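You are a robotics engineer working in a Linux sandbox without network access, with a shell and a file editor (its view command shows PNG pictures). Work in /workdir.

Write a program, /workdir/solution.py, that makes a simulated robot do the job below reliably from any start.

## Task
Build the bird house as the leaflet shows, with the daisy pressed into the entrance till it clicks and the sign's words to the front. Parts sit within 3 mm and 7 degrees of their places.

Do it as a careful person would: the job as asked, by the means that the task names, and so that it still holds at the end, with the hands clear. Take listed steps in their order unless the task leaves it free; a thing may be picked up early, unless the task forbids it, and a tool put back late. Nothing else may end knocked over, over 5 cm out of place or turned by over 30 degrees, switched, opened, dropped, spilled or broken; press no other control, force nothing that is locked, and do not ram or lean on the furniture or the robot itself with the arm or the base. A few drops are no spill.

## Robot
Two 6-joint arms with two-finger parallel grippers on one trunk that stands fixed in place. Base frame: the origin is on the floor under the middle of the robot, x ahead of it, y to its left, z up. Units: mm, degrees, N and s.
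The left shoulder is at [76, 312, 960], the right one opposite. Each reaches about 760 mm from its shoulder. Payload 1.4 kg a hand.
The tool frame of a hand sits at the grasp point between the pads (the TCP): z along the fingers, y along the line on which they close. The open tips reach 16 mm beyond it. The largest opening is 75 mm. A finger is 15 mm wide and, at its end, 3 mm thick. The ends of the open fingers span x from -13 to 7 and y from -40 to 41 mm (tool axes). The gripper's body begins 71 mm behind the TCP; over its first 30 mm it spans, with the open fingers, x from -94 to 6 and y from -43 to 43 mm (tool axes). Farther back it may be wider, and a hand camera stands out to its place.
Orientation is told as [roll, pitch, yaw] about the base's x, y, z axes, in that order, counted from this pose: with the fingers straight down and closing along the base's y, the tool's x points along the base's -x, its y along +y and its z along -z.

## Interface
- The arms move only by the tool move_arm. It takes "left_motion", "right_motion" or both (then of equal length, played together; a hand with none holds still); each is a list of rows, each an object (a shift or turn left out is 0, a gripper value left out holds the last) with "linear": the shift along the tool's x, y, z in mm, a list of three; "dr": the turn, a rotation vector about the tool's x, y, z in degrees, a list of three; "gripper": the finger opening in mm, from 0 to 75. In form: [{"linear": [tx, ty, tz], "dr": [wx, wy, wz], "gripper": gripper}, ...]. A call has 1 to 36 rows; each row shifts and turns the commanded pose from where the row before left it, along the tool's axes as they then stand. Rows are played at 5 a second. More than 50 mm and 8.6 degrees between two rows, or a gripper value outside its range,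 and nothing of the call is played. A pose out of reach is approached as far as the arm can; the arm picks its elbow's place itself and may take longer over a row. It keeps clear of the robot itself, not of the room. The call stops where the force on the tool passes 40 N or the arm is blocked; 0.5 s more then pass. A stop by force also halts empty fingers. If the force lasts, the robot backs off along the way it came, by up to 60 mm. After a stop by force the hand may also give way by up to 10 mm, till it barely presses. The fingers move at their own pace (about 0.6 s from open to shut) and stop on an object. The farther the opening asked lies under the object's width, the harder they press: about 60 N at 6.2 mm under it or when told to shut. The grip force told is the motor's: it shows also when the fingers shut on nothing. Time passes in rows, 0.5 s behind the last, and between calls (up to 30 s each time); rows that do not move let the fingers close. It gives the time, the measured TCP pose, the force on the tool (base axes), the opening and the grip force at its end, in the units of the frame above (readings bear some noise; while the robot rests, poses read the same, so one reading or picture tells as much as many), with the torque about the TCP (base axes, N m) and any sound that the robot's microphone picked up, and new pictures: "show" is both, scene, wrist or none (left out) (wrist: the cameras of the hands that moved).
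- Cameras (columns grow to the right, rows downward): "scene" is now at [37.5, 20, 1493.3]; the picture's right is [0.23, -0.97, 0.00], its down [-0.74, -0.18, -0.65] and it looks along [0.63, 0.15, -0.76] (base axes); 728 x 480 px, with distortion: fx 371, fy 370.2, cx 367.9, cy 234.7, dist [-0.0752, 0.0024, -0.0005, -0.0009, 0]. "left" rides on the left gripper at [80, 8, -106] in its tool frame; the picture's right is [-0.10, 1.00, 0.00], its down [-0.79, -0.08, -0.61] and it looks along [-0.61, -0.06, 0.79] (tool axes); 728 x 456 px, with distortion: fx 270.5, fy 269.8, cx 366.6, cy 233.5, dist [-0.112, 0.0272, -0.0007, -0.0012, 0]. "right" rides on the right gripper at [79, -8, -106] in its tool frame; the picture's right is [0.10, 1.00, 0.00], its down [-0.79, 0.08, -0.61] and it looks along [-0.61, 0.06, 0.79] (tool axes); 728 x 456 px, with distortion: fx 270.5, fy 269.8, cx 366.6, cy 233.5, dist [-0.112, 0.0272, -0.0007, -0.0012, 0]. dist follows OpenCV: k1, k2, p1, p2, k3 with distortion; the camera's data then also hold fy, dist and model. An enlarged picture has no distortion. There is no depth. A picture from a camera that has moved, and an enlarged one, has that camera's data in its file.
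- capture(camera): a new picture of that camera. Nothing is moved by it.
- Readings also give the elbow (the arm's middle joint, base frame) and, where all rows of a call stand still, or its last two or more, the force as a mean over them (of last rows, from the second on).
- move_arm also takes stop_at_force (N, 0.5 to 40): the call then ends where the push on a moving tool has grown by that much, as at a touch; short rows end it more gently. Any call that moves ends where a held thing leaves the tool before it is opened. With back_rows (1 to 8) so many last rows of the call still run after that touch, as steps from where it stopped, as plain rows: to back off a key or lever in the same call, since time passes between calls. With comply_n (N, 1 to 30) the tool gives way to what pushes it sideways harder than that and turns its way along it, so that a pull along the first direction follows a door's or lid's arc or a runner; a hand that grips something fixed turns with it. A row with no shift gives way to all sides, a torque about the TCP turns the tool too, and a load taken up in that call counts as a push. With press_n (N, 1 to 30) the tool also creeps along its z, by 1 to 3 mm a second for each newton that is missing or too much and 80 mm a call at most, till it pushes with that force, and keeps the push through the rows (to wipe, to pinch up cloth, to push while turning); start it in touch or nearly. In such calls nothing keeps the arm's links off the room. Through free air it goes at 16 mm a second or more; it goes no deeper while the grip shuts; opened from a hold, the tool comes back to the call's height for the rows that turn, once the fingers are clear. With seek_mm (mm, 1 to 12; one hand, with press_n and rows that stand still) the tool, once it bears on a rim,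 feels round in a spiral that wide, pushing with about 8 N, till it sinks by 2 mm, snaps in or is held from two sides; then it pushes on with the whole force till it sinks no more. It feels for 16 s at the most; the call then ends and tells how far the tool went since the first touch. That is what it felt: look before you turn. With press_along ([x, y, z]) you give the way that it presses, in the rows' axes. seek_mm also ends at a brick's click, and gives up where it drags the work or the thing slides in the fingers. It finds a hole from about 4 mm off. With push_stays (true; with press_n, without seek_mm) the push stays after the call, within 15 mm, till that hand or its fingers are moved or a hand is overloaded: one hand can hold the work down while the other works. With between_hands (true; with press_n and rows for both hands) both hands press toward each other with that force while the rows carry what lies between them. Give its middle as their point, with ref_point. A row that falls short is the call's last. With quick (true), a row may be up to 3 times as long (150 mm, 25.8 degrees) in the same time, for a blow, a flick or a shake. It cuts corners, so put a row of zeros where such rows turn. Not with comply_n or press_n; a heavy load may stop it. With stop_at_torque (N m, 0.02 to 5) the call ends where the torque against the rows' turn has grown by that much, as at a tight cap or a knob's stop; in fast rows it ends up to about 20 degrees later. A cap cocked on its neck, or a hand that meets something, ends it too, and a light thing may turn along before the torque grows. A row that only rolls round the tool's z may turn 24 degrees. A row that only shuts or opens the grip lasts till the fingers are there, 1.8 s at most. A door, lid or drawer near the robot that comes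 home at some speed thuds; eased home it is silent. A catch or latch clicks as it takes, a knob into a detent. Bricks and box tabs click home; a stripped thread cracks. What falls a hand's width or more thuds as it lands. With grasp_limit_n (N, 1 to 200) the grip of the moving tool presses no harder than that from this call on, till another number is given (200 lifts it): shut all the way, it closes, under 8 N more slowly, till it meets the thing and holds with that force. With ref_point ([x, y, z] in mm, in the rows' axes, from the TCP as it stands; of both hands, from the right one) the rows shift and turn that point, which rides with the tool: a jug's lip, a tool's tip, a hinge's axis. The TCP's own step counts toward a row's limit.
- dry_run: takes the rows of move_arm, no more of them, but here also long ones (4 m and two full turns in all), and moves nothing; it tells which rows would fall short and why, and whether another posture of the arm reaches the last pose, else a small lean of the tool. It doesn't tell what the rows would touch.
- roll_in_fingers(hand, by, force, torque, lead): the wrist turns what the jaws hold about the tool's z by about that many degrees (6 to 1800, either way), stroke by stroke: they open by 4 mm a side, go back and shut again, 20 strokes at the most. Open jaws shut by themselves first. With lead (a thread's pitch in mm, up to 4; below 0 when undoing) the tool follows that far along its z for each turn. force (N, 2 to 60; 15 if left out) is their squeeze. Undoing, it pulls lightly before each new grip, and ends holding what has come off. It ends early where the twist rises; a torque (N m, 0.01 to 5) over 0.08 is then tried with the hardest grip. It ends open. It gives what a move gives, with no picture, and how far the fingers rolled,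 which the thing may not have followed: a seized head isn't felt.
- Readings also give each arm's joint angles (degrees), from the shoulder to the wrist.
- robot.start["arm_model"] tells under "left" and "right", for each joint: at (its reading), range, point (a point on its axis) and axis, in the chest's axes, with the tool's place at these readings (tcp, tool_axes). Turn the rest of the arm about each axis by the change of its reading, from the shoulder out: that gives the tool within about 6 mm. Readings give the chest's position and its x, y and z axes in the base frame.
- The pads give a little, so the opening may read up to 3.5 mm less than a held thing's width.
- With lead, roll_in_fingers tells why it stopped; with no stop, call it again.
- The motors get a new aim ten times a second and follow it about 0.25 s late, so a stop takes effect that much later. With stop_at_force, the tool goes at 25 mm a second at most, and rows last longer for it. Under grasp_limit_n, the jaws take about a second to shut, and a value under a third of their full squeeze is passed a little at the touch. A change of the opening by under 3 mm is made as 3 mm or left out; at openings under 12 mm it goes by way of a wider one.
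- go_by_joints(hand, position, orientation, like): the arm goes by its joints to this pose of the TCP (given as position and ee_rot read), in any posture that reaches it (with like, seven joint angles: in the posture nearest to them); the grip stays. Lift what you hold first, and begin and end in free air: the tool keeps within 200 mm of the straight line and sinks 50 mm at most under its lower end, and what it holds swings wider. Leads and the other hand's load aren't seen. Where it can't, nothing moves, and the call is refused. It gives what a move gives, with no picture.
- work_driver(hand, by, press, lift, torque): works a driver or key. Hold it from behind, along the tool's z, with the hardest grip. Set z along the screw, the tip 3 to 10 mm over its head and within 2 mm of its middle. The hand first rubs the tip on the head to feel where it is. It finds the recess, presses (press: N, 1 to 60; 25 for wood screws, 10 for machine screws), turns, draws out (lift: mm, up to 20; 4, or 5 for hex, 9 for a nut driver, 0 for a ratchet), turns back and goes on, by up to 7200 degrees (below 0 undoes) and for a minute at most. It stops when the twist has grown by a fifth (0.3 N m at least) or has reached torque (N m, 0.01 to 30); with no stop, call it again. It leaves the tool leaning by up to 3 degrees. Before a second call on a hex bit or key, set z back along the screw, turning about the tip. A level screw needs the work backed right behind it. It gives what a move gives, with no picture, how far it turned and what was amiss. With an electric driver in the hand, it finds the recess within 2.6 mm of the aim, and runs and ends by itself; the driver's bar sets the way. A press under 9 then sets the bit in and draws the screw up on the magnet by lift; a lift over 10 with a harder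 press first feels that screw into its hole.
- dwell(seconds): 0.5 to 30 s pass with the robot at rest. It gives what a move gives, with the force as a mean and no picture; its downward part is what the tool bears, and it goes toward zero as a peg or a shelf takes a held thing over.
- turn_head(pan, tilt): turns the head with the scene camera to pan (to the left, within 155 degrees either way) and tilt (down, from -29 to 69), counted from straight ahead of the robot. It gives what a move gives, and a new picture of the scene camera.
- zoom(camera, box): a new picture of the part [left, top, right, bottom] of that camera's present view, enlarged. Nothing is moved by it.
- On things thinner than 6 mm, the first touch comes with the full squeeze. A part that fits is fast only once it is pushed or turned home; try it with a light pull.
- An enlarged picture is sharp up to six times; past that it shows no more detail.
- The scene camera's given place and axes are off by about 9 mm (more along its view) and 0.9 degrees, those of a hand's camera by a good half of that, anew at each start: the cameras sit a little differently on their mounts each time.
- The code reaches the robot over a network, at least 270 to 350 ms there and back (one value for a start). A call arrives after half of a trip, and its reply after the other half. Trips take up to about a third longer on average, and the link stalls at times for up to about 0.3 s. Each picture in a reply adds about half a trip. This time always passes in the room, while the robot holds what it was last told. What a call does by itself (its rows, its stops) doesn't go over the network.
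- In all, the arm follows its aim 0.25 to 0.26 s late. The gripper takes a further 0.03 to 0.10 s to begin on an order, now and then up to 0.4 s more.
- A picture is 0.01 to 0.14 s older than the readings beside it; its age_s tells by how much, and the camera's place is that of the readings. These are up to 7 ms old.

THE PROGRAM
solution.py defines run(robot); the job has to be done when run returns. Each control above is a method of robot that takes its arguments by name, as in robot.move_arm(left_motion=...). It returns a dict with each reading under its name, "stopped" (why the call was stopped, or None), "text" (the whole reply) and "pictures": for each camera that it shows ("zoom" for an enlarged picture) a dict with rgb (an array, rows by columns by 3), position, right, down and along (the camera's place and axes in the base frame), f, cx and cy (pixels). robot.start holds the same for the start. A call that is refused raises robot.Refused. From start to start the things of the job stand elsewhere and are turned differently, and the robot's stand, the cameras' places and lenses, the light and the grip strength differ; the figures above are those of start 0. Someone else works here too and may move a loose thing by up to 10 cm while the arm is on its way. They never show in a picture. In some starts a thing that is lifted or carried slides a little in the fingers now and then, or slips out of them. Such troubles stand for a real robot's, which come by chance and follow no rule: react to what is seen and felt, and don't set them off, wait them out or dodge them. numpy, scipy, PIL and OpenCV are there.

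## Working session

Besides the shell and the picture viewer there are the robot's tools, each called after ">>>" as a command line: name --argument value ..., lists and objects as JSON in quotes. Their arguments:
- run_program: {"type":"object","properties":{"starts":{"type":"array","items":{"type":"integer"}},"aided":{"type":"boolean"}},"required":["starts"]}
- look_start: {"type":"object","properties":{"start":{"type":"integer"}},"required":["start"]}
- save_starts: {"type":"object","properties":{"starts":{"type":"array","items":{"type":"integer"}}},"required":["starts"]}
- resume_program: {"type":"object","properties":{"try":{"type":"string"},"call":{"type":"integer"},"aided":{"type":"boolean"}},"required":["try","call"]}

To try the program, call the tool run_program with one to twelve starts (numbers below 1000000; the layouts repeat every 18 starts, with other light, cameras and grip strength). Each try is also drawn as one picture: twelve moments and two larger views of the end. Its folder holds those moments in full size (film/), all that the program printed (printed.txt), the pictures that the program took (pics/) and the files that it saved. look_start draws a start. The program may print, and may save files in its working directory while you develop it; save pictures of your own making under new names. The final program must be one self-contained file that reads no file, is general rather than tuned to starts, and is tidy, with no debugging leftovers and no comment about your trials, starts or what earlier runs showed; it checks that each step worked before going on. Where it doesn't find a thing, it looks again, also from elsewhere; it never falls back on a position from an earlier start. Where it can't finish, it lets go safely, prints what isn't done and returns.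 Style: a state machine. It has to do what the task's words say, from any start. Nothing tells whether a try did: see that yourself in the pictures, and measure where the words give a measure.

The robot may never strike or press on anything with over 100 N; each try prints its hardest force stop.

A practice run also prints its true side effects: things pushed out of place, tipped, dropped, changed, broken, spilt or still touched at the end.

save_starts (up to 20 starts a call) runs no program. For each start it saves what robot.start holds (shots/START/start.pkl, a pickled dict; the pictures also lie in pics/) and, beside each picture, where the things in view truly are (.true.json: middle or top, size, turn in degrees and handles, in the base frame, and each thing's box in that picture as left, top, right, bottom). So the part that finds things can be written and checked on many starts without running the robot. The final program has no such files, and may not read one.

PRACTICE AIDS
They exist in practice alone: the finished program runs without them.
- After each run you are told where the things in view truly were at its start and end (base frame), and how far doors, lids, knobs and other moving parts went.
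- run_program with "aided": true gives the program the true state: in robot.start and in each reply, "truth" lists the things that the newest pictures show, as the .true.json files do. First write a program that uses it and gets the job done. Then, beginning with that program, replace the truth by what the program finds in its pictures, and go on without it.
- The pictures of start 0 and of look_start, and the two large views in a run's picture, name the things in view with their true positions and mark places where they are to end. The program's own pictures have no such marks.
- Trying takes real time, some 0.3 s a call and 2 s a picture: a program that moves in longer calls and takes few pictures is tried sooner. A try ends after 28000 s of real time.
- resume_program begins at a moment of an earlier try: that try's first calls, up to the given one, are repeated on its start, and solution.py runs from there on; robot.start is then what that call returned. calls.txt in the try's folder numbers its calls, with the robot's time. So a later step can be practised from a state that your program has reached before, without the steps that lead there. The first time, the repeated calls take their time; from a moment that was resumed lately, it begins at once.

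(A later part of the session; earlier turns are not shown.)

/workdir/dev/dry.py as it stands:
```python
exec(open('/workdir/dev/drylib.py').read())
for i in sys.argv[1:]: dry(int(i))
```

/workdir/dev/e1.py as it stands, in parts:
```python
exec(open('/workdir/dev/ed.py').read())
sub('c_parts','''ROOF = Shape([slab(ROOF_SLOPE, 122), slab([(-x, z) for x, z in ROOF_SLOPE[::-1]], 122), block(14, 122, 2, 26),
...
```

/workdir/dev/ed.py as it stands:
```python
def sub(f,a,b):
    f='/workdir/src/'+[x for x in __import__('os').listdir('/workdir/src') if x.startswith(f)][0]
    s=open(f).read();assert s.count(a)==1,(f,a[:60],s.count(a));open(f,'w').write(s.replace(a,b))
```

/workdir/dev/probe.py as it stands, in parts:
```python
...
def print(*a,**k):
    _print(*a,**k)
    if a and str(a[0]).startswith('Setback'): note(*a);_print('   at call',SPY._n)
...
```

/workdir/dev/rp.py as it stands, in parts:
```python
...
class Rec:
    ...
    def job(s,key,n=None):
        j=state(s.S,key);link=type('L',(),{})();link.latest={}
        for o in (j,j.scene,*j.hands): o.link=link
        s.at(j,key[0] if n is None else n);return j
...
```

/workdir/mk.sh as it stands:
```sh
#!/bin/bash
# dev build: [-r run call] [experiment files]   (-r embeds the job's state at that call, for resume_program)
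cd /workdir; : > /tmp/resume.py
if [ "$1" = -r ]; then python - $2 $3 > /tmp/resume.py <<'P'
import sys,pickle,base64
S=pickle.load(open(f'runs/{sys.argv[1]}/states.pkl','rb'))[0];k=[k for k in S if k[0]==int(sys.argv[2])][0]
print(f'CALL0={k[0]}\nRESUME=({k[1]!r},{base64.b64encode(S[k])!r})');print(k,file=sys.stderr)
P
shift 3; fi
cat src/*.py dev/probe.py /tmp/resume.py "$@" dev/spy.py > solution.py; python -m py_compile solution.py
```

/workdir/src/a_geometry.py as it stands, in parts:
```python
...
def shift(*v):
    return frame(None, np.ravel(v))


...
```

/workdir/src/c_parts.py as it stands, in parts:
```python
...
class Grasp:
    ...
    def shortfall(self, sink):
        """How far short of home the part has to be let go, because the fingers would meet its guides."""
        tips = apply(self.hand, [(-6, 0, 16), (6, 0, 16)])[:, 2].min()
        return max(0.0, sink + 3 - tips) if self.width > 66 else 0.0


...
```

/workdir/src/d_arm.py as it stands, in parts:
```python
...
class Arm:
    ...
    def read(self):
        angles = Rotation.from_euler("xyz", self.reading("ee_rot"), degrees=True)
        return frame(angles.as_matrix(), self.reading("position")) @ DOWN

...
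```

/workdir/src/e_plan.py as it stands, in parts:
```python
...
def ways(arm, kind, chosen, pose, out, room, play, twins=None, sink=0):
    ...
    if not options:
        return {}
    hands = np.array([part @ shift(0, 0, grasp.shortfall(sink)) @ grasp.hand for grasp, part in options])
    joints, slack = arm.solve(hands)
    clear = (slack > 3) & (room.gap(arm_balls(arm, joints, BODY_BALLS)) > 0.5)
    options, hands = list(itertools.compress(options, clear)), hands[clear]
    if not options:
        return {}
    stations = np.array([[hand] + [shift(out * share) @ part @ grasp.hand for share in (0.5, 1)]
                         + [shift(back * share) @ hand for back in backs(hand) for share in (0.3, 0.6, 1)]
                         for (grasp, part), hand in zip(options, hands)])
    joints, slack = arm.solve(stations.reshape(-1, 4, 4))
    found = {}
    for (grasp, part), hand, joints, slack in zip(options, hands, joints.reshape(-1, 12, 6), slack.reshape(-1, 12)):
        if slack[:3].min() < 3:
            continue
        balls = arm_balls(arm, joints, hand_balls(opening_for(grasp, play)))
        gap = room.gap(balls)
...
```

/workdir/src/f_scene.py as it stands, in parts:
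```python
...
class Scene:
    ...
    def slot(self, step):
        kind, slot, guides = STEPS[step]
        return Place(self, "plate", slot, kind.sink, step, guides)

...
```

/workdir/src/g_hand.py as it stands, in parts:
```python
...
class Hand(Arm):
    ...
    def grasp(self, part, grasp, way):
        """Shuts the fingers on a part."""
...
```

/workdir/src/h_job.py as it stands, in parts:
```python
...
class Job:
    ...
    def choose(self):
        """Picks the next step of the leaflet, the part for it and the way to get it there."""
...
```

```bash
cd /workdir && grep -n "state\|STATE\|^#" runs/032_start121/spy.txt | sed -n '/roof/,$p' | head -90 | cut -c1-220
```

```text
905:# pick roof 12 R14/30
914:# steady roof 12 R14/30
915:# carry roof 12 R14/30
919:#   mouth [[2.0, 0.0, 50.2], [2.9, 0.0, 49.5]] rot [-0.5  0.5 -0.7] lag [3.9 0.4 3.6]
920:# insert roof 12 R14/30
925:#   mouth [[-1.9, 2.9, 4.1], [-1.3, 2.9, 4.5]] rot [ 0.2  0.5 -0.4] lag [2.4 0.6 0.4]
930:#   mouth [[1.1, 0.5, 3.4], [-1.2, 0.4, 3.1]] rot [-0.2 -0.2  1.7] lag [2.6 0.4 0.8]
932:#   lead -2.6 -> [ 0.3 -0.1  0.4 -0.1 -0.6 -0. ]
934:#   rub -5.5 -> [ 1.4 -2.8 -3.4 -0.3 -0.6 -0.2]
937:#   push_home [ 2.1 -7.7 16.7 -1.4 -1.3 -0.5]
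938:# Setback: the roof sticks on its way in.
939:# recover roof 12 R14/30
942:# survey roof 12 R14/30
948:# choose roof None
949:# steady roof 12 R14/0.0
950:# carry roof 12 R14/0.0
955:# Setback: the roof has slid in the fingers.
956:# recover roof 12 R14/0.0
957:# survey roof 12 R14/0.0
963:# choose roof None
964:# steady roof 12 R14/0.0
965:# carry roof 12 R14/0.0
970:#   mouth [[0.3, -3.3, 43.5], [-1.8, -3.4, 44.2]] rot [ 0.5 -0.7  1.5] lag [3.2 1.8 4.1]
971:# insert roof 12 R14/0.0
976:#   mouth [[-4.1, 4.1, 3.8], [-3.3, 4.1, 4.0]] rot [ 0.2  0.2 -0.6] lag [1.6 0.1 0.3]
981:#   mouth [[0.6, -0.3, 4.6], [0.6, -0.3, 3.9]] rot [-0.5 -0.  -0. ] lag [ 2.6  0.4 -0.1]
983:#   lead -2.6 -> [ 0.1  0.5 -2.4 -0.1  0.1  0. ]
985:#   lead -5.5 -> [ 0.7  0.1 -5.1 -0.1  0.1  0. ]
995:#   push_home [ 1.3  0.1 -2.2 -0.3  0.   0.3]
996:# release roof 12 R14/0.0
999:# check roof 12 R14/0.0
1002:#   seat (np.True_, array([-0.8, -0.7,  0.7, -0.2, -0.8,  0.2]))
1003:# survey roof 12 R14/0.0
1009:# choose roof None
1010:# plan_righting roof None
1011:# set_right roof None
1028:# survey roof None
1034:# choose roof None
1035:# plan_righting roof None
1036:# Setback: the bird cannot be brought to its place.
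1037:# recover bird None
1038:# survey bird None
1042:# choose bird None
1043:# plan_righting bird None
1044:# Setback: the bird cannot be brought to its place.
1045:# recover bird None
1046:# survey bird None
1050:# choose bird None
1051:# plan_righting bird None
1052:# Setback: the bird cannot be brought to its place.
1053:# recover bird None
1054:# survey bird None
1058:# choose bird None
1059:# Setback: the bird cannot be brought to its place.
1060:# recover bird None
1061:# survey bird None
1065:# choose bird None
1066:# Setback: the bird cannot be brought to its place.
1067:# recover bird None
1068:# survey bird None
1072:# choose bird None
1073:# Setback: the bird cannot be brought to its place.
1074:# recover bird None
1075:# survey bird None
1076:# give_up bird None
1077:# finish bird None
```

```bash
cd /workdir && cat dev/probe.py; cat dev/spy.py; cat sp.sh st.sh dry.sh
```

```text
import pickle, base64, io, os, zlib
KN={'corner post':A_POST,'side wall':A_WALL,'plain gable':A_GABLE,'entrance gable':AN_ENTRANCE,'daisy ring':A_DAISY,'garden sign':A_SIGN,'picket fence':A_FENCE,'pitched roof':A_ROOF,'wooden bird':A_BIRD}
NAMES={id(k.shape):k.name for k in KN.values()};NAMES.update({id(v):k for k,v in BASES.items()})
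_locate=locate
_vis=open('vision.txt','w')
def locate(views,shape,pose,spread,span=None,cover=(),axes=None):
    s=_locate(views,shape,pose,spread,span,cover,axes);pose=min(np.reshape(pose,(-1,4,4)),key=lambda p:norm(offset(p,s.pose)))
    _vis.write(f"{SPY._n} {NAMES.get(id(shape),'house')} sup={s.support:.2f} n={s.shown:.0f} d={offset(pose,s.pose)} at={s.pose[:3,3].round(1)} yaw={yaw_of(s.pose):.1f} up={s.pose[2,2]:.2f}\n");_vis.flush()
    LOG.append((SPY._n,NAMES.get(id(shape),'house'),[(getattr(v,'call',None),v.pose) for v in views],pose,s.pose,s.support,axes))
    return s
_vinit=View.__init__
def _vi(self,picture): _vinit(self,picture);self.call=SPY._n
View.__init__=_vi
def note(*a): SPY._f.write('# '+' '.join(map(str,a))+'\n');SPY._f.flush()
_play=Arm.play
PLAYS=[]
def _p(s,*a,**k):
    r=_play(s,*a,**k);PLAYS.append((SPY._n,s.name,s.aim,s.read,s.joints,s.force,np.array(s.reading('ft_torque'))));return r
Arm.play=_p
def report(sc):
    print('bases',{k:(v[:2,3].round(1).tolist(),round(float(yaw_of(v)),1)) for k,v in sc.bases.items()})
    for p in sc.parts:
        T=sc.pose_of(p)
        print('  ',p.kind.name,p.step,None if T is None else (apply(T,p.kind.shape.middle).round(1),round(float(yaw_of(T)),1),round(float(np.degrees(np.arccos(min(1,T[2,2])))),1)))

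class _Pk(pickle.Pickler):
    def persistent_id(s,o):
        if isinstance(o,Kind): return 'K'+o.name
        if isinstance(o,Link): return 'L'
        if isinstance(o,type) and globals().get(o.__name__) is o: return 'T'+o.__name__
        if isinstance(o,np.ndarray) and o.size>20000: return 'N'
class _Un(pickle.Unpickler):
    def persistent_load(s,i):
        return {'K':lambda:[k for k in KN.values() if k.name==i[1:]][0],'L':lambda:s.link,'T':lambda:globals()[i[1:]],'N':lambda:None}[i[0]]()
def save_state(job,name):
    b=io.BytesIO();_Pk(b).dump(job);STATES[SPY._n,name]=zlib.compress(b.getvalue())
STATES={};RESUME=None
def resumed(robot):
    name,blob=RESUME;u=_Un(io.BytesIO(zlib.decompress(base64.b64decode(blob))));u.link=Link(robot);job=u.load();job.scene.chart=None
    if 'left_position' not in u.link.latest: u.link.call('dwell',seconds=0.5)
    return job,getattr(job,name)
def _wrap(name):
    f=getattr(Job,name)
    def g(s):
        note(name,s.part and s.part.kind.name,s.plan and s.plan.goal.step,*([f'{s.plan.arm.name[0].upper()}{s.plan.grasp.width:.0f}/{s.plan.grasp.tilt}'] if s.plan else []));save_state(s,name);return f(s)
    g.__name__=name;setattr(Job,name,g)
for _n,_f in list(vars(Job).items()):
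    if callable(_f) and _f.__code__.co_argcount==1 and _n!='run': _wrap(_n)
_sp=Hand.sight_place
def _sight_place(s,plan,base):
    b,g=_sp(s,plan,base);P=s.pose@s.hold;k=s.part.kind
    note('  mouth',(apply(inv(g)@P,k.mouth)-k.mouth-(0,0,plan.goal.sink)).round(1).tolist(),'rot',rotvec(inv(g)@P).round(1),'lag',offset(s.read,s.aim).round(1)[:3]);return b,g
Hand.sight_place=_sight_place
_ld=Hand.lead
def _lead(s,goal,c):
    r=_ld(s,goal,c)
    if c[-1][2]<0: note('  rub' if len(c)>9 else '  lead',round(c[-1][2],1),'->',offset(goal,s.pose@s.hold).round(1))
    return r
Hand.lead=_lead
_fl=Hand.felt
def _felt(s,goal,sink,touches):
    g=_fl(s,goal,sink,touches)
    if touches: note('  felt',str(offset(goal,g)[:3].round(1).tolist()).replace(' ',''))
    return g
Hand.felt=_felt
_ph=Hand.push_home
def _push(s,goal,*a):
    try: _ph(s,goal,*a)
    finally: note('  push_home',offset(goal,s.pose@s.hold).round(1))
Hand.push_home=_push
_ss=Hand.sight_seat
def _seat(s,part,plan):
    r=_ss(s,part,plan);note('  seat',r is not None and (seated(part.kind,plan.goal.slot,r),offset(nearest_twin(part.kind,plan.goal.slot,r),r).round(1)));return r
Hand.sight_seat=_seat
_print=print
def print(*a,**k):
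    _print(*a,**k)
    if a and str(a[0]).startswith('Setback'): note(*a);_print('   at call',SPY._n)
def run(robot):
    if RESUME: job,state=resumed(robot);job.run(state)
    else: job=Job(robot);job.run(job.survey)
PATIENCE=12


import pickle, time, sys, traceback
np.set_printoptions(precision=2,suppress=True,linewidth=170)
LOG=[]
class Spy:
    def __init__(s,robot):
        s._r=robot;s.start=robot.start;s.Refused=robot.Refused;s._n=globals().get('CALL0',0);s._f=open('spy.txt','w');s.truth=robot.start.get('truth');s._t=0
    def __getattr__(s,name):
        def f(**k):
            r=getattr(s._r,name)(**k);s._n+=1
            if r.get('truth'): s.truth=r['truth']
            h='left' if 'left_motion' in k or k.get('camera')=='left' or k.get('hand')=='left' else 'right'
            extra=[l for l in r['text'].split('\n') if not l.startswith(('time_s','left','right','chest','head pan'))]
            line=f"{s._n} {name} "+str({a:(len(b) if 'motion' in a else b) for a,b in k.items()})
            if 'left_position' in r:
                s._t=r['time_s']
                line+=f" t={r['time_s']} p={r[h+'_position']} r={r[h+'_ee_rot']} f={r[h+'_force']} gap={r[h+'_finger_gap']} g={r[h+'_grip_force']}"
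                odd=[a for a in r if not a.startswith(('time_s','left','right','chest','head pan','text','pictures','truth','stopped'))]
                line+=f" stopped={r['stopped']} "+str({a:r[a] for a in odd})+' | '.join(extra)[:300]
            if 'reach' in r['text']: line+=' TEXT '+' | '.join(l for l in r['text'].split('\n') if 'reach' in l)[:600]
            s._f.write(line+'\n');s._f.flush()
            return r
        return f
_run=run
def run(robot):
    global SPY
    SPY=Spy(robot)
    try: _run(SPY)
    except Exception: traceback.print_exc(file=sys.stdout)
    pickle.dump(LOG,open('log.pkl','wb'));pickle.dump((STATES,PLAYS),open('states.pkl','wb'))
    print('cpu',time.process_time(),'calls',SPY._n,'t',SPY._t)
#!/bin/bash
# sp.sh run from to : short spy log
awk -v a=${2:-0} -v b=${3:-99999} '$1!="#"{n=$1} n>=a && n<=b' runs/$1/spy.txt | grep -v -E "^[0-9]+ (capture|zoom)" | sed 's/stopped=None {}//; s/move_arm//; s/_motion//; s/ g=[0-9.]*//; s/[{}'"'"']//g; s/, / /g; s/  */ /g' | cut -c1-${4:-200}
#!/bin/bash
# st.sh RUNPREFIX : states of each start in short
for d in runs/$1*; do echo "== $d: $(grep -E '^# (pick|turn_plate|set_right|Setback|search|stow|give_up)' $d/spy.txt | sed 's/# //; s/pick //; s/ None//; s/side //; s/ gable//' | tr '\n' ';')"; grep -o "^[0-9]* .*stopped=stopped[^{]*" $d/spy.txt | sed 's/ move_arm.*stopped=/ /'; grep "heard" $d/spy.txt | sed -E "s/^([0-9]+).*'heard': '([^']*)'.*/\1:\2/" | tr '\n' ' '; echo; done
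cd /workdir; export OMP_NUM_THREADS=1
a=();b=();n=0;for i in "$@"; do if ((n++%2)); then a+=($i); else b+=($i); fi; done
python dev/dry.py ${a[@]} > /tmp/a0 2>&1 & python dev/dry.py ${b[@]} > /tmp/a1 2>&1; wait; cat /tmp/a0 /tmp/a1
```

```bash
cd /workdir && for d in runs/02[6-9]* runs/03*; do echo "== $d"; sed -n '/^# insert roof/,/^# \(release\|Setback\)/p' $d/spy.txt | grep '^#' | grep -v "insert\|release" | sed 's/^# *//; s/lag.*//' | tr -s ' ' | tr '\n' ';' | cut -c1-700; echo; done
```

```text
== runs/026_start8

== runs/027_start8

== runs/028_start11

== runs/028_start21

== runs/028_start25

== runs/028_start4

== runs/028_start44
mouth [[-2.8, -1.3, 5.7], [-0.5, -1.3, 5.7]] rot [-0. -0.3 -1.7] ;lead -2.6 -> [-1.7 -0.4 -2.4 0.1 0.1 -0.2];lead -5.5 -> [-0.9 -0.9 -3.9 -0. -0.1 -0.2];push_home [ 0.1 -1.1 2.3 -0. -0.5 0.2];

== runs/028_start6
mouth [[-0.2, -0.2, 4.3], [0.9, -0.2, 4.8]] rot [ 0.4 0.4 -0.8] ;lead -2.6 -> [-0. 0.2 -3. 0.1 0.2 -0.1];lead -5.5 -> [-0.7 0.4 -6.7 0.1 0.3 -0.1];push_home [ 0.3 -1.3 3.5 -0.4 0.2 -0. ];

== runs/029_start11

== runs/029_start12
mouth [[1.4, 1.5, 8.5], [0.5, 1.5, 9.2]] rot [0.5 0.3 0.7] ;mouth [[-0.1, 1.2, 2.7], [-0.3, 1.2, 3.3]] rot [0.5 0.1 0.1] ;lead -2.6 -> [ 0.1 0.1 -2.5 -0. 0.1 -0.1];lead -5.5 -> [-1. -0.9 -3.8 -0.1 0. -0.3];push_home [-0.7 -0.5 4.7 -0.7 -0.9 -0.4];

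== runs/029_start21

== runs/029_start25

== runs/029_start4
mouth [[0.8, 3.4, 8.4], [1.0, 3.4, 6.3]] rot [-1.5 0.5 -0.2] ;mouth [[1.4, -3.2, 3.3], [1.4, -3.2, 3.8]] rot [ 0.3 -1. 0. ] ;mouth [[-3.6, -0.2, 0.0], [-3.1, -0.2, 0.6]] rot [ 0.4 0.1 -0.4] ;mouth [[0.6, 1.3, 3.7], [1.0, 1.3, 4.5]] rot [ 0.6 0.1 -0.3] ;lead -2.6 -> [ 0.6 0.1 -2.9 -0.1 0.1 -0.2];lead -5.5 -> [ 0.8 -0.1 -6.5 -0.1 0.1 -0.2];push_home [ 1.6 -4.6 8.7 -1.7 -0.3 -0.6];

== runs/029_start5
mouth [[-1.5, -3.3, 0.9], [0.6, -3.4, 0.8]] rot [-0. 0.5 -1.6] ;mouth [[1.1, -1.4, 1.7], [0.4, -1.4, 1.7]] rot [-0. -0.4 0.5] ;lead -2.6 -> [-0.4 1. -2.5 -0. -0.1 0.1];lead -5.5 -> [-0.9 0.7 -6.1 0.1 -0. 0.1];push_home [-1.9 0.4 1. -0.3 -0.7 -0.2];

== runs/030_start12

== runs/031_start10
mouth [[-1.7, -2.7, 9.2], [0.0, -2.7, 9.5]] rot [ 0.2 -0.4 -1.3] ;mouth [[-2.7, -1.3, 1.8], [-2.6, -1.3, 1.9]] rot [ 0.1 0.1 -0.1] ;lead -2.6 -> [-0.6 -0.8 -1.5 -0. -0.1 0.1];lead -5.5 -> [-0.1 -1.1 -2.3 -0.1 -0.2 0. ];rub -5.5 -> [ 0.9 0.9 -5.2 0.2 -0.1 0.2];push_home [ 1. 0.4 2.7 0.1 -0.2 0.1];

== runs/031_start14

== runs/031_start15
mouth [[1.1, 1.2, 5.5], [1.2, 1.2, 5.9]] rot [ 0.3 -0.3 -0.1] ;lead -2.6 -> [ 0.7 -0.4 -0.7 0.1 -0.2 -0. ];lead -5.5 -> [ 0.6 0.4 -4.1 0.2 -0.1 -0.1];push_home [ 1.2 -0.3 3.4 -0. -0.3 -0.1];

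== runs/031_start16
mouth [[2.3, 0.5, 5.8], [3.2, 0.5, 5.6]] rot [-0.2 0.1 -0.7] ;lead -2.6 -> [ 0.3 -0.9 -1.7 -0. 0.2 -0. ];lead -5.5 -> [ 0.2 -1. -4.3 -0. 0.2 -0. ];push_home [-0.2 -1.5 1.7 -0. 0.1 -0.1];

== runs/031_start17
mouth [[-1.4, -1.6, 8.4], [-0.4, -1.7, 7.8]] rot [-0.4 0.3 -0.7] ;mouth [[-0.3, 0.1, 3.9], [-0.3, 0.1, 3.6]] rot [-0.2 -0.1 -0. ] ;lead -2.6 -> [-0.1 -0.4 0.4 -0.3 -0.2 0. ];rub -5.5 -> [-1.5 -0.2 -8.1 0.4 0.2 0. ];push_home [-1.8 -0.4 2.5 0.4 0.3 0.1];

== runs/031_start9
mouth [[-0.9, -3.3, 7.0], [-3.0, -3.3, 6.8]] rot [-0.2 0.3 1.6] ;mouth [[-1.6, -2.1, 3.2], [-1.8, -2.1, 3.2]] rot [-0. -0.4 0.1] ;mouth [[-0.7, 0.7, 0.4], [1.2, 0.7, 0.4]] rot [ 0. 0.3 -1.4] ;mouth [[1.4, 2.7, 2.3], [2.5, 2.7, 2.5]] rot [ 0.2 0.2 -0.8] ;mouth [[0.7, 0.2, 3.7], [0.2, 0.2, 4.0]] rot [0.2 0.1 0.3] ;lead -2.6 -> [-0.7 -0.5 -3.3 -0.1 -0. 0. ];lead -5.5 -> [-0.3 -0.3 -5.3 -0.1 -0.1 0.1];push_home [-0.1 -1.1 3.3 -0.5 -0.3 0.3];

== runs/032_start108
mouth [[-0.9, -2.1, 11.3], [0.5, -2.1, 10.5]] rot [-0.5 0. -1. ] ;mouth [[-1.0, 0.5, 1.4], [-0.4, 0.5, 1.7]] rot [ 0.2 0.2 -0.4] ;lead -2.6 -> [ 0.6 -0.2 -2.7 0.4 -0.1 0.1];lead -5.5 -> [ 0.3 -0.1 -7. 0.4 -0.1 0.2];push_home [-0.2 0.2 4.1 0.5 -0.2 0.2];

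== runs/032_start109
mouth [[-1.6, 1.7, 8.0], [1.7, 1.7, 7.8]] rot [-0.1 0.2 -2.4] ;mouth [[0.4, -0.1, 1.7], [-0.9, -0.1, 2.1]] rot [0.3 0.2 1. ] ;lead -2.6 -> [-0.8 -0.8 -3.1 -0.1 -0.1 0. ];lead -5.5 -> [ 0. -0.4 -5.8 -0.1 -0.1 0. ];push_home [-0.1 -1.3 2.3 -0.1 -0.4 0.1];

== runs/032_start110
mouth [[0.9, -2.5, 5.2], [0.2, -2.5, 6.1]] rot [0.6 0.7 0.5] ;mouth [[-1.9, -1.7, 2.8], [-1.5, -1.7, 3.4]] rot [ 0.4 0.2 -0.3] ;lead -2.6 -> [-1.4 -0.4 -4. 0.2 -0. -0. ];lead -5.5 -> [-1.7 -0.3 -6.7 0.2 -0.1 -0. ];push_home [-1.2 -1.2 1.6 -0.3 -0.4 0. ];

== runs/032_start111
mouth [[0.3, 2.8, 5.2], [-1.3, 2.8, 5.7]] rot [0.3 0.2 1.2] ;mouth [[0.8, -0.0, 0.5], [0.5, -0.0, 0.3]] rot [-0.1 0. 0.3] ;mouth [[-0.2, 0.2, 3.2], [-0.8, 0.2, 2.7]] rot [-0.4 0.3 0.4] ;lead -2.6 -> [-0.9 -0.5 -2.7 -0.1 0.1 0.1];lead -5.5 -> [-0.6 -0.1 -6.4 0. 0.2 0.1];push_home [-1. -0.1 1.4 -0.2 -0. 0.1];

== runs/032_start116
mouth [[-0.0, 0.3, 5.5], [1.4, 0.2, 5.8]] rot [ 0.3 0.3 -1.1] ;lead -2.6 -> [-0.2 -0.2 -2.9 0.1 0.1 -0.5];lead -5.5 -> [ 0.5 1. -7.3 0.1 -0. -0.1];push_home [-0. 1.4 2.2 0. 0.1 -0.3];

== runs/032_start119
mouth [[0.6, 0.6, 6.3], [1.0, 0.6, 6.6]] rot [ 0.2 0.6 -0.2] ;lead -2.6 -> [ 1.2 -1. -1.6 -0.4 -0.2 -0.3];lead -5.5 -> [ 0.8 -1.1 -4.3 -0.4 -0.2 -0.3];push_home [ 1.8 -3.2 14.5 -0.9 -0.8 -0.3];Setback: the roof sticks on its way in.;mouth [[0.7, 0.4, 6.1], [1.4, 0.4, 6.4]] rot [ 0.2 0.6 -0.5] ;lead -2.6 -> [ 0.7 -0.8 -2.5 -0. -0. -0. ];lead -5.5 -> [-0.1 -0.6 -5. -0. -0. -0. ];push_home [-0.2 -1.3 2.1 -0.2 -0. -0. ];

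== runs/032_start121
mouth [[-1.9, 2.9, 4.1], [-1.3, 2.9, 4.5]] rot [ 0.2 0.5 -0.4] ;mouth [[1.1, 0.5, 3.4], [-1.2, 0.4, 3.1]] rot [-0.2 -0.2 1.7] ;lead -2.6 -> [ 0.3 -0.1 0.4 -0.1 -0.6 -0. ];rub -5.5 -> [ 1.4 -2.8 -3.4 -0.3 -0.6 -0.2];push_home [ 2.1 -7.7 16.7 -1.4 -1.3 -0.5];Setback: the roof sticks on its way in.;mouth [[-4.1, 4.1, 3.8], [-3.3, 4.1, 4.0]] rot [ 0.2 0.2 -0.6] ;mouth [[0.6, -0.3, 4.6], [0.6, -0.3, 3.9]] rot [-0.5 -0. -0. ] ;lead -2.6 -> [ 0.1 0.5 -2.4 -0.1 0.1 0. ];lead -5.5 -> [ 0.7 0.1 -5.1 -0.1 0.1 0. ];push_home [ 1.3 0.1 -2.2 -0.3 0. 0.3];

== runs/032_start14
mouth [[-1.7, -2.2, 7.7], [0.2, -2.2, 7.9]] rot [ 0.2 0.5 -1.4] ;mouth [[-0.3, 0.2, 1.6], [-0.5, 0.2, 1.8]] rot [0.1 0.1 0.2] ;lead -2.6 -> [ 0. -0.4 -1.1 0.1 -0. 0.2];lead -5.5 -> [-0.4 -0.5 -3.2 0. -0. 0.2];push_home [-0.6 -0.6 4.4 -0.1 0. 0.3];
```

```bash
cd /workdir && cp -r src bak/src_032 && python - <<'E'
exec(open('/workdir/dev/ed.py').read())
sub('e_plan','''    stations = np.array([[hand] + [shift(out * share) @ part @ grasp.hand for share in (0.5, 1)]
''','''    stations = np.array([[shift(0, 0, 2 * grasp.low) @ hand] + [shift(out * share) @ part @ grasp.hand for share in (0.5, 1)]
''')
E
sed -n '/^def ways/,/^def pick_ways/p' src/e_plan.py; cat dev/dry.py; cat dev/drylib.py
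```

```text
def ways(arm, kind, chosen, pose, out, room, play, twins=None, sink=0):
    """For each chosen grasp that works with the part at this pose, its best Way.

    The shift out frees the part. With sink, the part is to be put in that deep there.
    """
    options = [(grasp, pose @ twin) for grasp in chosen for twin in twins or kind.twins
               if (pose @ twin @ grasp.hand)[2, 2] < 0.4]
    if not options:
        return {}
    hands = np.array([part @ shift(0, 0, grasp.shortfall(sink)) @ grasp.hand for grasp, part in options])
    joints, slack = arm.solve(hands)
    clear = (slack > 3) & (room.gap(arm_balls(arm, joints, BODY_BALLS)) > 0.5)
    options, hands = list(itertools.compress(options, clear)), hands[clear]
    if not options:
        return {}
    stations = np.array([[shift(0, 0, 2 * grasp.low) @ hand] + [shift(out * share) @ part @ grasp.hand for share in (0.5, 1)]
                         + [shift(back * share) @ hand for back in backs(hand) for share in (0.3, 0.6, 1)]
                         for (grasp, part), hand in zip(options, hands)])
    joints, slack = arm.solve(stations.reshape(-1, 4, 4))
    found = {}
    for (grasp, part), hand, joints, slack in zip(options, hands, joints.reshape(-1, 12, 6), slack.reshape(-1, 12)):
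        if slack[:3].min() < 3:
            continue
        balls = arm_balls(arm, joints, hand_balls(opening_for(grasp, play)))
        gap = room.gap(balls)
        gap[3:][Room([(kind.solid, part)]).gap(balls[3:]) <= 0] = 0
        blind = 3 if sink and screened(arm, kind, grasp, part @ shift(0, 0, sink + 4), room) else 0
        for n, back in enumerate(backs(hand)):
            used = [0, 1, 2, 3 + 3 * n, 4 + 3 * n, 5 + 3 * n]
            if slack[used].min() > 3 and gap[used].min() > 0.5:
                cost = blind + 8 / slack[used].min() + 4 / (1 + gap[used].min()) + 0.3 * abs(n - (grasp.width > 66))
                if grasp not in found or cost < found[grasp].cost:
                    found[grasp] = Way(cost, part, back)
    return found


def pick_ways(arm, part, chosen, room):
exec(open('/workdir/dev/drylib.py').read())
for i in sys.argv[1:]: dry(int(i))
# kinematic dry run of the whole job: perfect arms, perfect vision
exec(open('/workdir/dev/off.py').read())
import types,traceback
class DryRobot:
    Refused=RuntimeError
    def __init__(s,i):
        s.start=start(i);s.state=dict(s.start);s.n=0;s.rows=0
        s.ch={h:Chain(s.start['arm_model'][h],np.array(s.start['chest position'])) for h in('left','right')}
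        s.T={h:frame(Rotation.from_euler('xyz',s.start[h+'_ee_rot'],degrees=True).as_matrix(),s.start[h+'_position'])@DOWN for h in s.ch}
        s.width={'left':0,'right':0}
    def move_arm(s,**k):
        s.n+=1;s.state=dict(s.state,stopped=None,text='')
        for h in s.ch:
            rows=k.get(h+'_motion',[]);s.rows+=len(rows);assert len(rows)<=36
            for r in rows:
                assert norm(r['linear'])<50 and norm(r['dr'])<8.6,r
                s.T[h]=s.T[h]@nudge(np.r_[r['linear'],r['dr']])
                if 'gripper' in r: s.state[h+'_finger_gap']=max(r['gripper'],s.width[h]-1)
            if rows:
                q,m=s.ch[h].solve(s.T[h]);assert m[0]<1 and s.ch[h].room(q)[0]>-1,('reach',m,q)
                s.state.update({h+'_position':s.T[h][:3,3].copy(),h+'_ee_rot':Rotation.from_matrix((s.T[h]@DOWN)[:3,:3]).as_euler('xyz',degrees=True),h+'_joint angles':np.insert(q[0],2,0)})
        return s.state
    def dwell(s,**k): return s.state
class SPY: _n=0
def locate(views,shape,g,*a,**k): return Sighting(np.reshape(g,(-1,4,4))[0],0.9,100)
def locate_widely(view,shape,g,*a): return Sighting(g.copy(),0.9,100)
Hand.view=lambda s,*a,**k:types.SimpleNamespace(pose=s.pose)
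Hand.calibrate=lambda s:True
Scene.close_view=lambda s,*a,**k:None
Hand.push_home=Hand.press_home=lambda s,goal,*a:s.go(goal@inv(s.hold))
_g=Hand.grasp
def _grasp(s,part,grasp,way,*a,**k):
    s.link.robot.width[s.name]=grasp.width;OUT.append(f'{part.kind.name[:3]}:{s.name[0].upper()}{grasp.width:.0f}/{grasp.tilt}');return _g(s,part,grasp,way,*a,**k)
Hand.grasp=_grasp
_s=Hand.shove
def _shove(s,*a):
    _s(s,*a);OUT[-1]+=f'(turn>{s.scene.bases["plate"][0,3]:.0f},{s.scene.bases["plate"][1,3]:.0f},{yaw_of(s.scene.bases["plate"]):.0f})'
Hand.shove=_shove
_t=Hand.travel
def _travel(s,*a,**k):
    try: return _t(s,*a,**k)
    except Trouble: OUT.append('NOWAY@'+traceback.extract_stack()[-2].name);raise
Hand.travel=_travel
def dry(i,edit=None):
    global OUT
    OUT=[];r=DryRobot(i);job=Job(r);sc=job.scene;P,BL,BR,parts=layout(i)
    if not any(k is A_BIRD for k,_ in parts): parts.append((A_BIRD,BR@shift(100,85,12)))
    if not any(k is A_ROOF for k,_ in parts): parts.append((A_ROOF,BR@shift(-45,80,66)))
    if not any(k is A_DAISY for k,_ in parts): parts.append((A_DAISY,BR@shift(-30,-30,9)))
    def survey():
        if not sc.bases:
            sc.bases.update(plate=P,left=BL,right=BR)
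            for p in sc.parts: p.pose=parts.pop([k is p.kind for k,_ in parts].index(True))[1]
            if edit: edit(sc)
    sc.survey=survey;t=time.time()
    globals()['print']=lambda *a,**k:OUT.append(str(a[0])) if isinstance(a[0],str) and a[0].endswith('.') else None
    try: job.run(job.survey)
    except Exception: OUT.append(traceback.format_exc(limit=-3))
    del globals()['print']
    print(i,f'{time.time()-t:.0f}s calls={r.n} rows={r.rows} built={sum(p.step is not None for p in sc.parts)}',' '.join(OUT),flush=True)

OUT=[]
def setup(i,upto):
    r=DryRobot(i);job=Job(r);sc=job.scene;P,BL,BR,parts=layout(i)
    if not any(k is A_BIRD for k,_ in parts): parts.append((A_BIRD,BR@shift(100,85,12)))
    if not any(k is A_ROOF for k,_ in parts): parts.append((A_ROOF,BR@shift(-45,80,66)))
    if not any(k is A_DAISY for k,_ in parts): parts.append((A_DAISY,BR@shift(-30,-30,9)))
    sc.bases.update(plate=standing(*P[:3,3],-90),left=BL,right=BR);sc.bases['plate']=sc.home()
    for n,p in enumerate(sc.parts):
        p.pose=parts.pop([k is p.kind for k,_ in parts].index(True))[1]
        if n<upto: p.step,p.seat=n,STEPS[n].slot
    sc.survey=lambda:None;job.unready=[]
    for h in job.hands: h.fly(h.parked)
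    return job
def names(found):
    d={}
    for g,w in found.items(): d.setdefault((round(g.width),round(float(apply(g.hand,(0,0,0))[0]/4)) if g.width<10 else 0,round(yaw_of(g.hand@turn(Z*90))/90)%4),[]).append(g.tilt)
    return {k:sorted(v) for k,v in d.items()}
PATIENCE=9
```

```bash
cd /workdir && cp bak/src_032/e_plan.py src/e_plan.py && python - <<'E'
exec(open('/workdir/dev/ed.py').read())
sub('e_plan','''    hands = np.array([part @ shift(0, 0, grasp.shortfall(sink)) @ grasp.hand for grasp, part in options])
''','''    hands = np.array([shift(0, 0, 2 * grasp.low) @ part @ shift(0, 0, grasp.shortfall(sink)) @ grasp.hand
                      for grasp, part in options])
''')
E
cat > dev/t50.py <<'E'
exec(open('/workdir/dev/rp.py').read())
R=Rec('032_start121')
key=[k for k in R.keys if k[1]=='choose'][-1]
j=R.job(key);j.fruitless=0
import time;t=time.time()
print(j.choose(),time.time()-t);p=j.plan
print(p.cost,p.arm.name,p.grasp.width,p.grasp.tilt,p.goal.base,p.goal.slot.round(1),p.goal.sink)
print([k for k in R.keys if k[0]>700])
E
python dev/t50.py; bash dry.sh 1 13 8 2
```

```text
<bound method Job.pick of <__main__.Job object at 0x7f647a0a0c20>> 28.26364231109619
25.09886053763006 right 53 110 right [[  -0.7   -0.     0.7 -114.9]
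 [   0.7   -0.     0.7   25.1]
 [   0.     1.     0.     7. ]
 [   0.     0.     0.     1. ]] 0
[(714, 'release'), (716, 'check'), (718, 'survey'), (723, 'choose'), (723, 'plan_righting'), (723, 'set_right'), (739, 'survey'), (744, 'choose'), (744, 'plan_righting'), (744, 'recover'), (744, 'survey'), (747, 'choose'), (747, 'plan_righting'), (747, 'recover'), (747, 'survey'), (750, 'choose'), (750, 'plan_righting'), (750, 'recover'), (750, 'survey'), (753, 'choose'), (753, 'recover'), (753, 'survey'), (756, 'choose'), (756, 'recover'), (756, 'survey'), (759, 'choose'), (759, 'recover'), (759, 'survey'), (759, 'give_up'), (759, 'finish')]
13 69s calls=325 rows=3099 built=14 pos:L20/20 pos:R20/30(turn>430,-23,-90) pos:R20/30 pos:L20/20 pos:L20/20 sid:L71/40 sid:L71/35 pla:L71/40 ent:L71/40 dai:R30/-20 ent:L4/70 sig:R48/50 fen:R5/30 fen:L64/40 fen:R5/30 roo:R14/30 bir:R53/110 bir:R53/70 bir:R14/40 The bird house is built.
2 40s calls=287 rows=2601 built=14 pos:L20/30 pos:L20/30(turn>448,73,-90) pos:L20/30 pos:L20/30 pos:L20/30 sid:L71/40 sid:L71/40 pla:L71/40 ent:L71/30 dai:R30/-10 ent:L4/70 sig:R48/50 fen:R64/40 fen:R64/35 roo:R14/40 bir:R14/40 bir:R53/50 The bird house is built.
/workdir/src/d_arm.py:257: UserWarning: Gimbal lock detected. Setting third angle to zero since it is not possible to uniquely determine all angles.
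  reply = self.link.call("move_arm", **{f"{self.name}_motion": rows}, **options)
1 41s calls=312 rows=2911 built=14 pos:L20/20 pos:R20/30(turn>430,30,-90) pos:L20/30 pos:L20/20 pos:L20/30 sid:L71/40 sid:L71/35 pla:L71/40 ent:L71/30 dai:R30/-20 ent:L4/70 sig:R6/20 fen:R5/40 fen:R64/40 fen:R5/30 roo:R14/40 bir:R53/90 bir:R14/40 The bird house is built.
8 37s calls=283 rows=2617 built=14 pos:L20/30 pos:L20/30(turn>498,57,-135) pos:L20/30(turn>463,30,-90) pos:L20/40 pos:L20/30 pos:L20/30 sid:L71/45 sid:L71/45 pla:L71/40 ent:L71/40 dai:R30/-10 ent:L4/70 sig:R48/50 fen:R64/40 fen:R64/40 roo:R14/40 bir:R14/50 The bird house is built.
```

```bash
cd /workdir && ./mk.sh -r 032_start121 744 && tail -3 runs/032_start121/calls.txt && sed -n 742,746p runs/032_start121/calls.txt | cut -c1-150
```

```text
757 1502.3 s turn_head
758 1503.0 s zoom
759 1504.0 s zoom
742 1472.7 s turn_head
743 1473.2 s zoom
744 1474.3 s zoom
745 1478.7 s turn_head
746 1479.3 s zoom(744, 'choose')
```

>>> resume_program --try "032_start121" --call 744

```text
start 121: the program ran to its end; ended at 1720 s after 111 calls; force stops 0; side effects: none; picture: runs/033_start121/film.png
truly, at the start (base frame, mm): lawn plate middle [456.0, -74.0, 758.0], turned -168.0 degrees; corner post middle [279.0, 340.0, 812.0], turned -91.0 degrees; corner post middle [278.0, 270.0, 812.0], turned -91.0 degrees; corner post middle [277.0, 200.0, 812.0], turned -91.0 degrees; corner post middle [276.0, 130.0, 812.0], turned -91.0 degrees; side wall middle [368.0, 299.0, 806.0], turned -91.0 degrees; side wall middle [366.0, 169.0, 806.0], turned -91.0 degrees; plain gable middle [478.0, 297.0, 833.0], turned -91.0 degrees; entrance gable middle [476.0, 167.0, 833.0], turned -91.0 degrees; pitched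 roof middle [465.0, -292.0, 802.0], turned -91.0 degrees; picket fence middle [276.0, -250.0, 782.0], turned -91.0 degrees; picket fence middle [275.0, -350.0, 782.0], turned -91.0 degrees; garden sign middle [354.0, -431.0, 800.0], turned -91.0 degrees; wooden bird middle [572.0, -418.0, 757.0], turned 91.0 degrees; daisy ring middle [351.0, -286.0, 768.0], turned -29.0 degrees; roof board middle [385.0, -336.0, 759.0], turned -91.0 degrees
truly, at the end (base frame, mm): lawn plate middle [429.0, -34.0, 758.0], turned -92.0 degrees; corner post middle [411.0, 9.0, 811.0], turned 178.0 degrees; corner post middle [495.0, 6.0, 811.0], turned -3.0 degrees; corner post middle [492.0, -78.0, 811.0], turned -90.0 degrees; corner post middle [408.0, -75.0, 811.0], turned -3.0 degrees; side wall middle [454.0, 7.0, 816.0], turned 178.0 degrees; side wall middle [450.0, -77.0, 816.0], turned 178.0 degrees; plain gable middle [494.0, -37.0, 843.0], turned -92.0 degrees; entrance gable middle [409.0, -33.0, 843.0], turned -92.0 degrees; pitched roof middle [451.0, -35.0, 900.0], turned -92.0 degrees; picket fence middle [364.0, 29.0, 780.0], turned -92.0 degrees; picket fence middle [359.0, -92.0, 780.0], turned 87.0 degrees; garden sign middle [386.0, 41.0, 798.0], turned -93.0 degrees; wooden bird middle [451.0, -34.0, 957.0], turned -92.0 degrees; daisy ring middle [404.0, -33.0, 850.0], turned -92.0 degrees; art brush middle [240.0, -640.0, 755.0], turned -90.0 degrees
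The bird house is built.
cpu 62.468351681 calls 855 t 1717.9
```

```bash
cd /workdir && grep '^#' runs/033_start121/spy.txt | cut -c1-170
```

```text
# choose roof None
# plan_righting roof None
# pick bird None R53/110
# steady bird None R53/110
# carry bird None R53/110
#   mouth [[-0.7, 58.1, 1.4]] rot [ 0.  -0.6 -1.2] lag [-1.4  0.2 -4.2]
# insert bird None R53/110
#   mouth [[1.3, 16.3, 1.3]] rot [-0.7 -0.4  0.3] lag [ 0.4 -0.6 -0.9]
# release bird None R53/110
# check bird None R53/110
#   seat (np.True_, array([ 1.2,  0.1, -0.1,  0.5,  0.2, -0.2]))
# survey bird None R53/110
# choose bird None
# plan_righting bird None
# pick bird None R53/70
# steady bird None R53/70
# carry bird None R53/70
#   mouth [[-0.9, -1.5, 36.4]] rot [-0.3 -0.4  0.2] lag [5.2 0.5 2.6]
# insert bird None R53/70
#   mouth [[19.4, -2.8, 10.7]] rot [1.3 0.2 0.4] lag [6.8 0.8 2.9]
#   mouth [[-19.3, 0.1, 4.2]] rot [-1.7 -0.   0.6] lag [6.4 0.8 1.9]
#   mouth [[-1.1, 2.6, 3.8]] rot [-1.  -0.2  0. ] lag [6.8 1.  3. ]
#   mouth [[0.8, 0.7, 2.2]] rot [-0.2 -0.3 -0.3] lag [5.4 0.3 2.7]
#   lead -2.6 -> [-0.8 -0.2 -0.  -0.   0.6  0.1]
#   rub -5.5 -> [ 0.3 -0.9 -6.5  0.5  0.2  0.1]
#   push_home [ 0.2 -0.7  2.4  0.6  0.2 -0.1]
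# release bird None R53/70
# check bird None R53/70
#   seat (np.True_, array([ 0.1,  0.2,  0.1, -1. , -1.2, -0.8]))
# survey bird None R53/70
# choose bird None
# plan_righting bird None
# pick bird 13 R14/40
# steady bird 13 R14/40
# carry bird 13 R14/40
#   mouth [[-1.9, -1.6, 52.8]] rot [-0.2  1.8 -0.4] lag [ 4.2 -0.1  4.4]
# insert bird 13 R14/40
#   mouth [[-0.4, 2.0, 8.2]] rot [-0.6 -0.1  1. ] lag [ 4.6 -0.7  2.6]
#   mouth [[1.5, 1.3, 1.7]] rot [ 0.4 -0.7  0. ] lag [2.  0.2 2.1]
#   lead -2.6 -> [-0.3  1.  -1.9  0.1 -0.4  0. ]
#   lead -5.5 -> [ 0.5  1.1 -4.2  0.2 -0.3 -0. ]
#   push_home [ 0.7  1.3  1.5  0.4 -0.3 -0. ]
# release bird 13 R14/40
# check bird 13 R14/40
#   seat (np.True_, array([ 0.1, -0.8, -0.1,  0.2,  0.1, -0.1]))
# survey bird 13 R14/40
# choose bird None
# plan_righting bird None
# finish bird None
```

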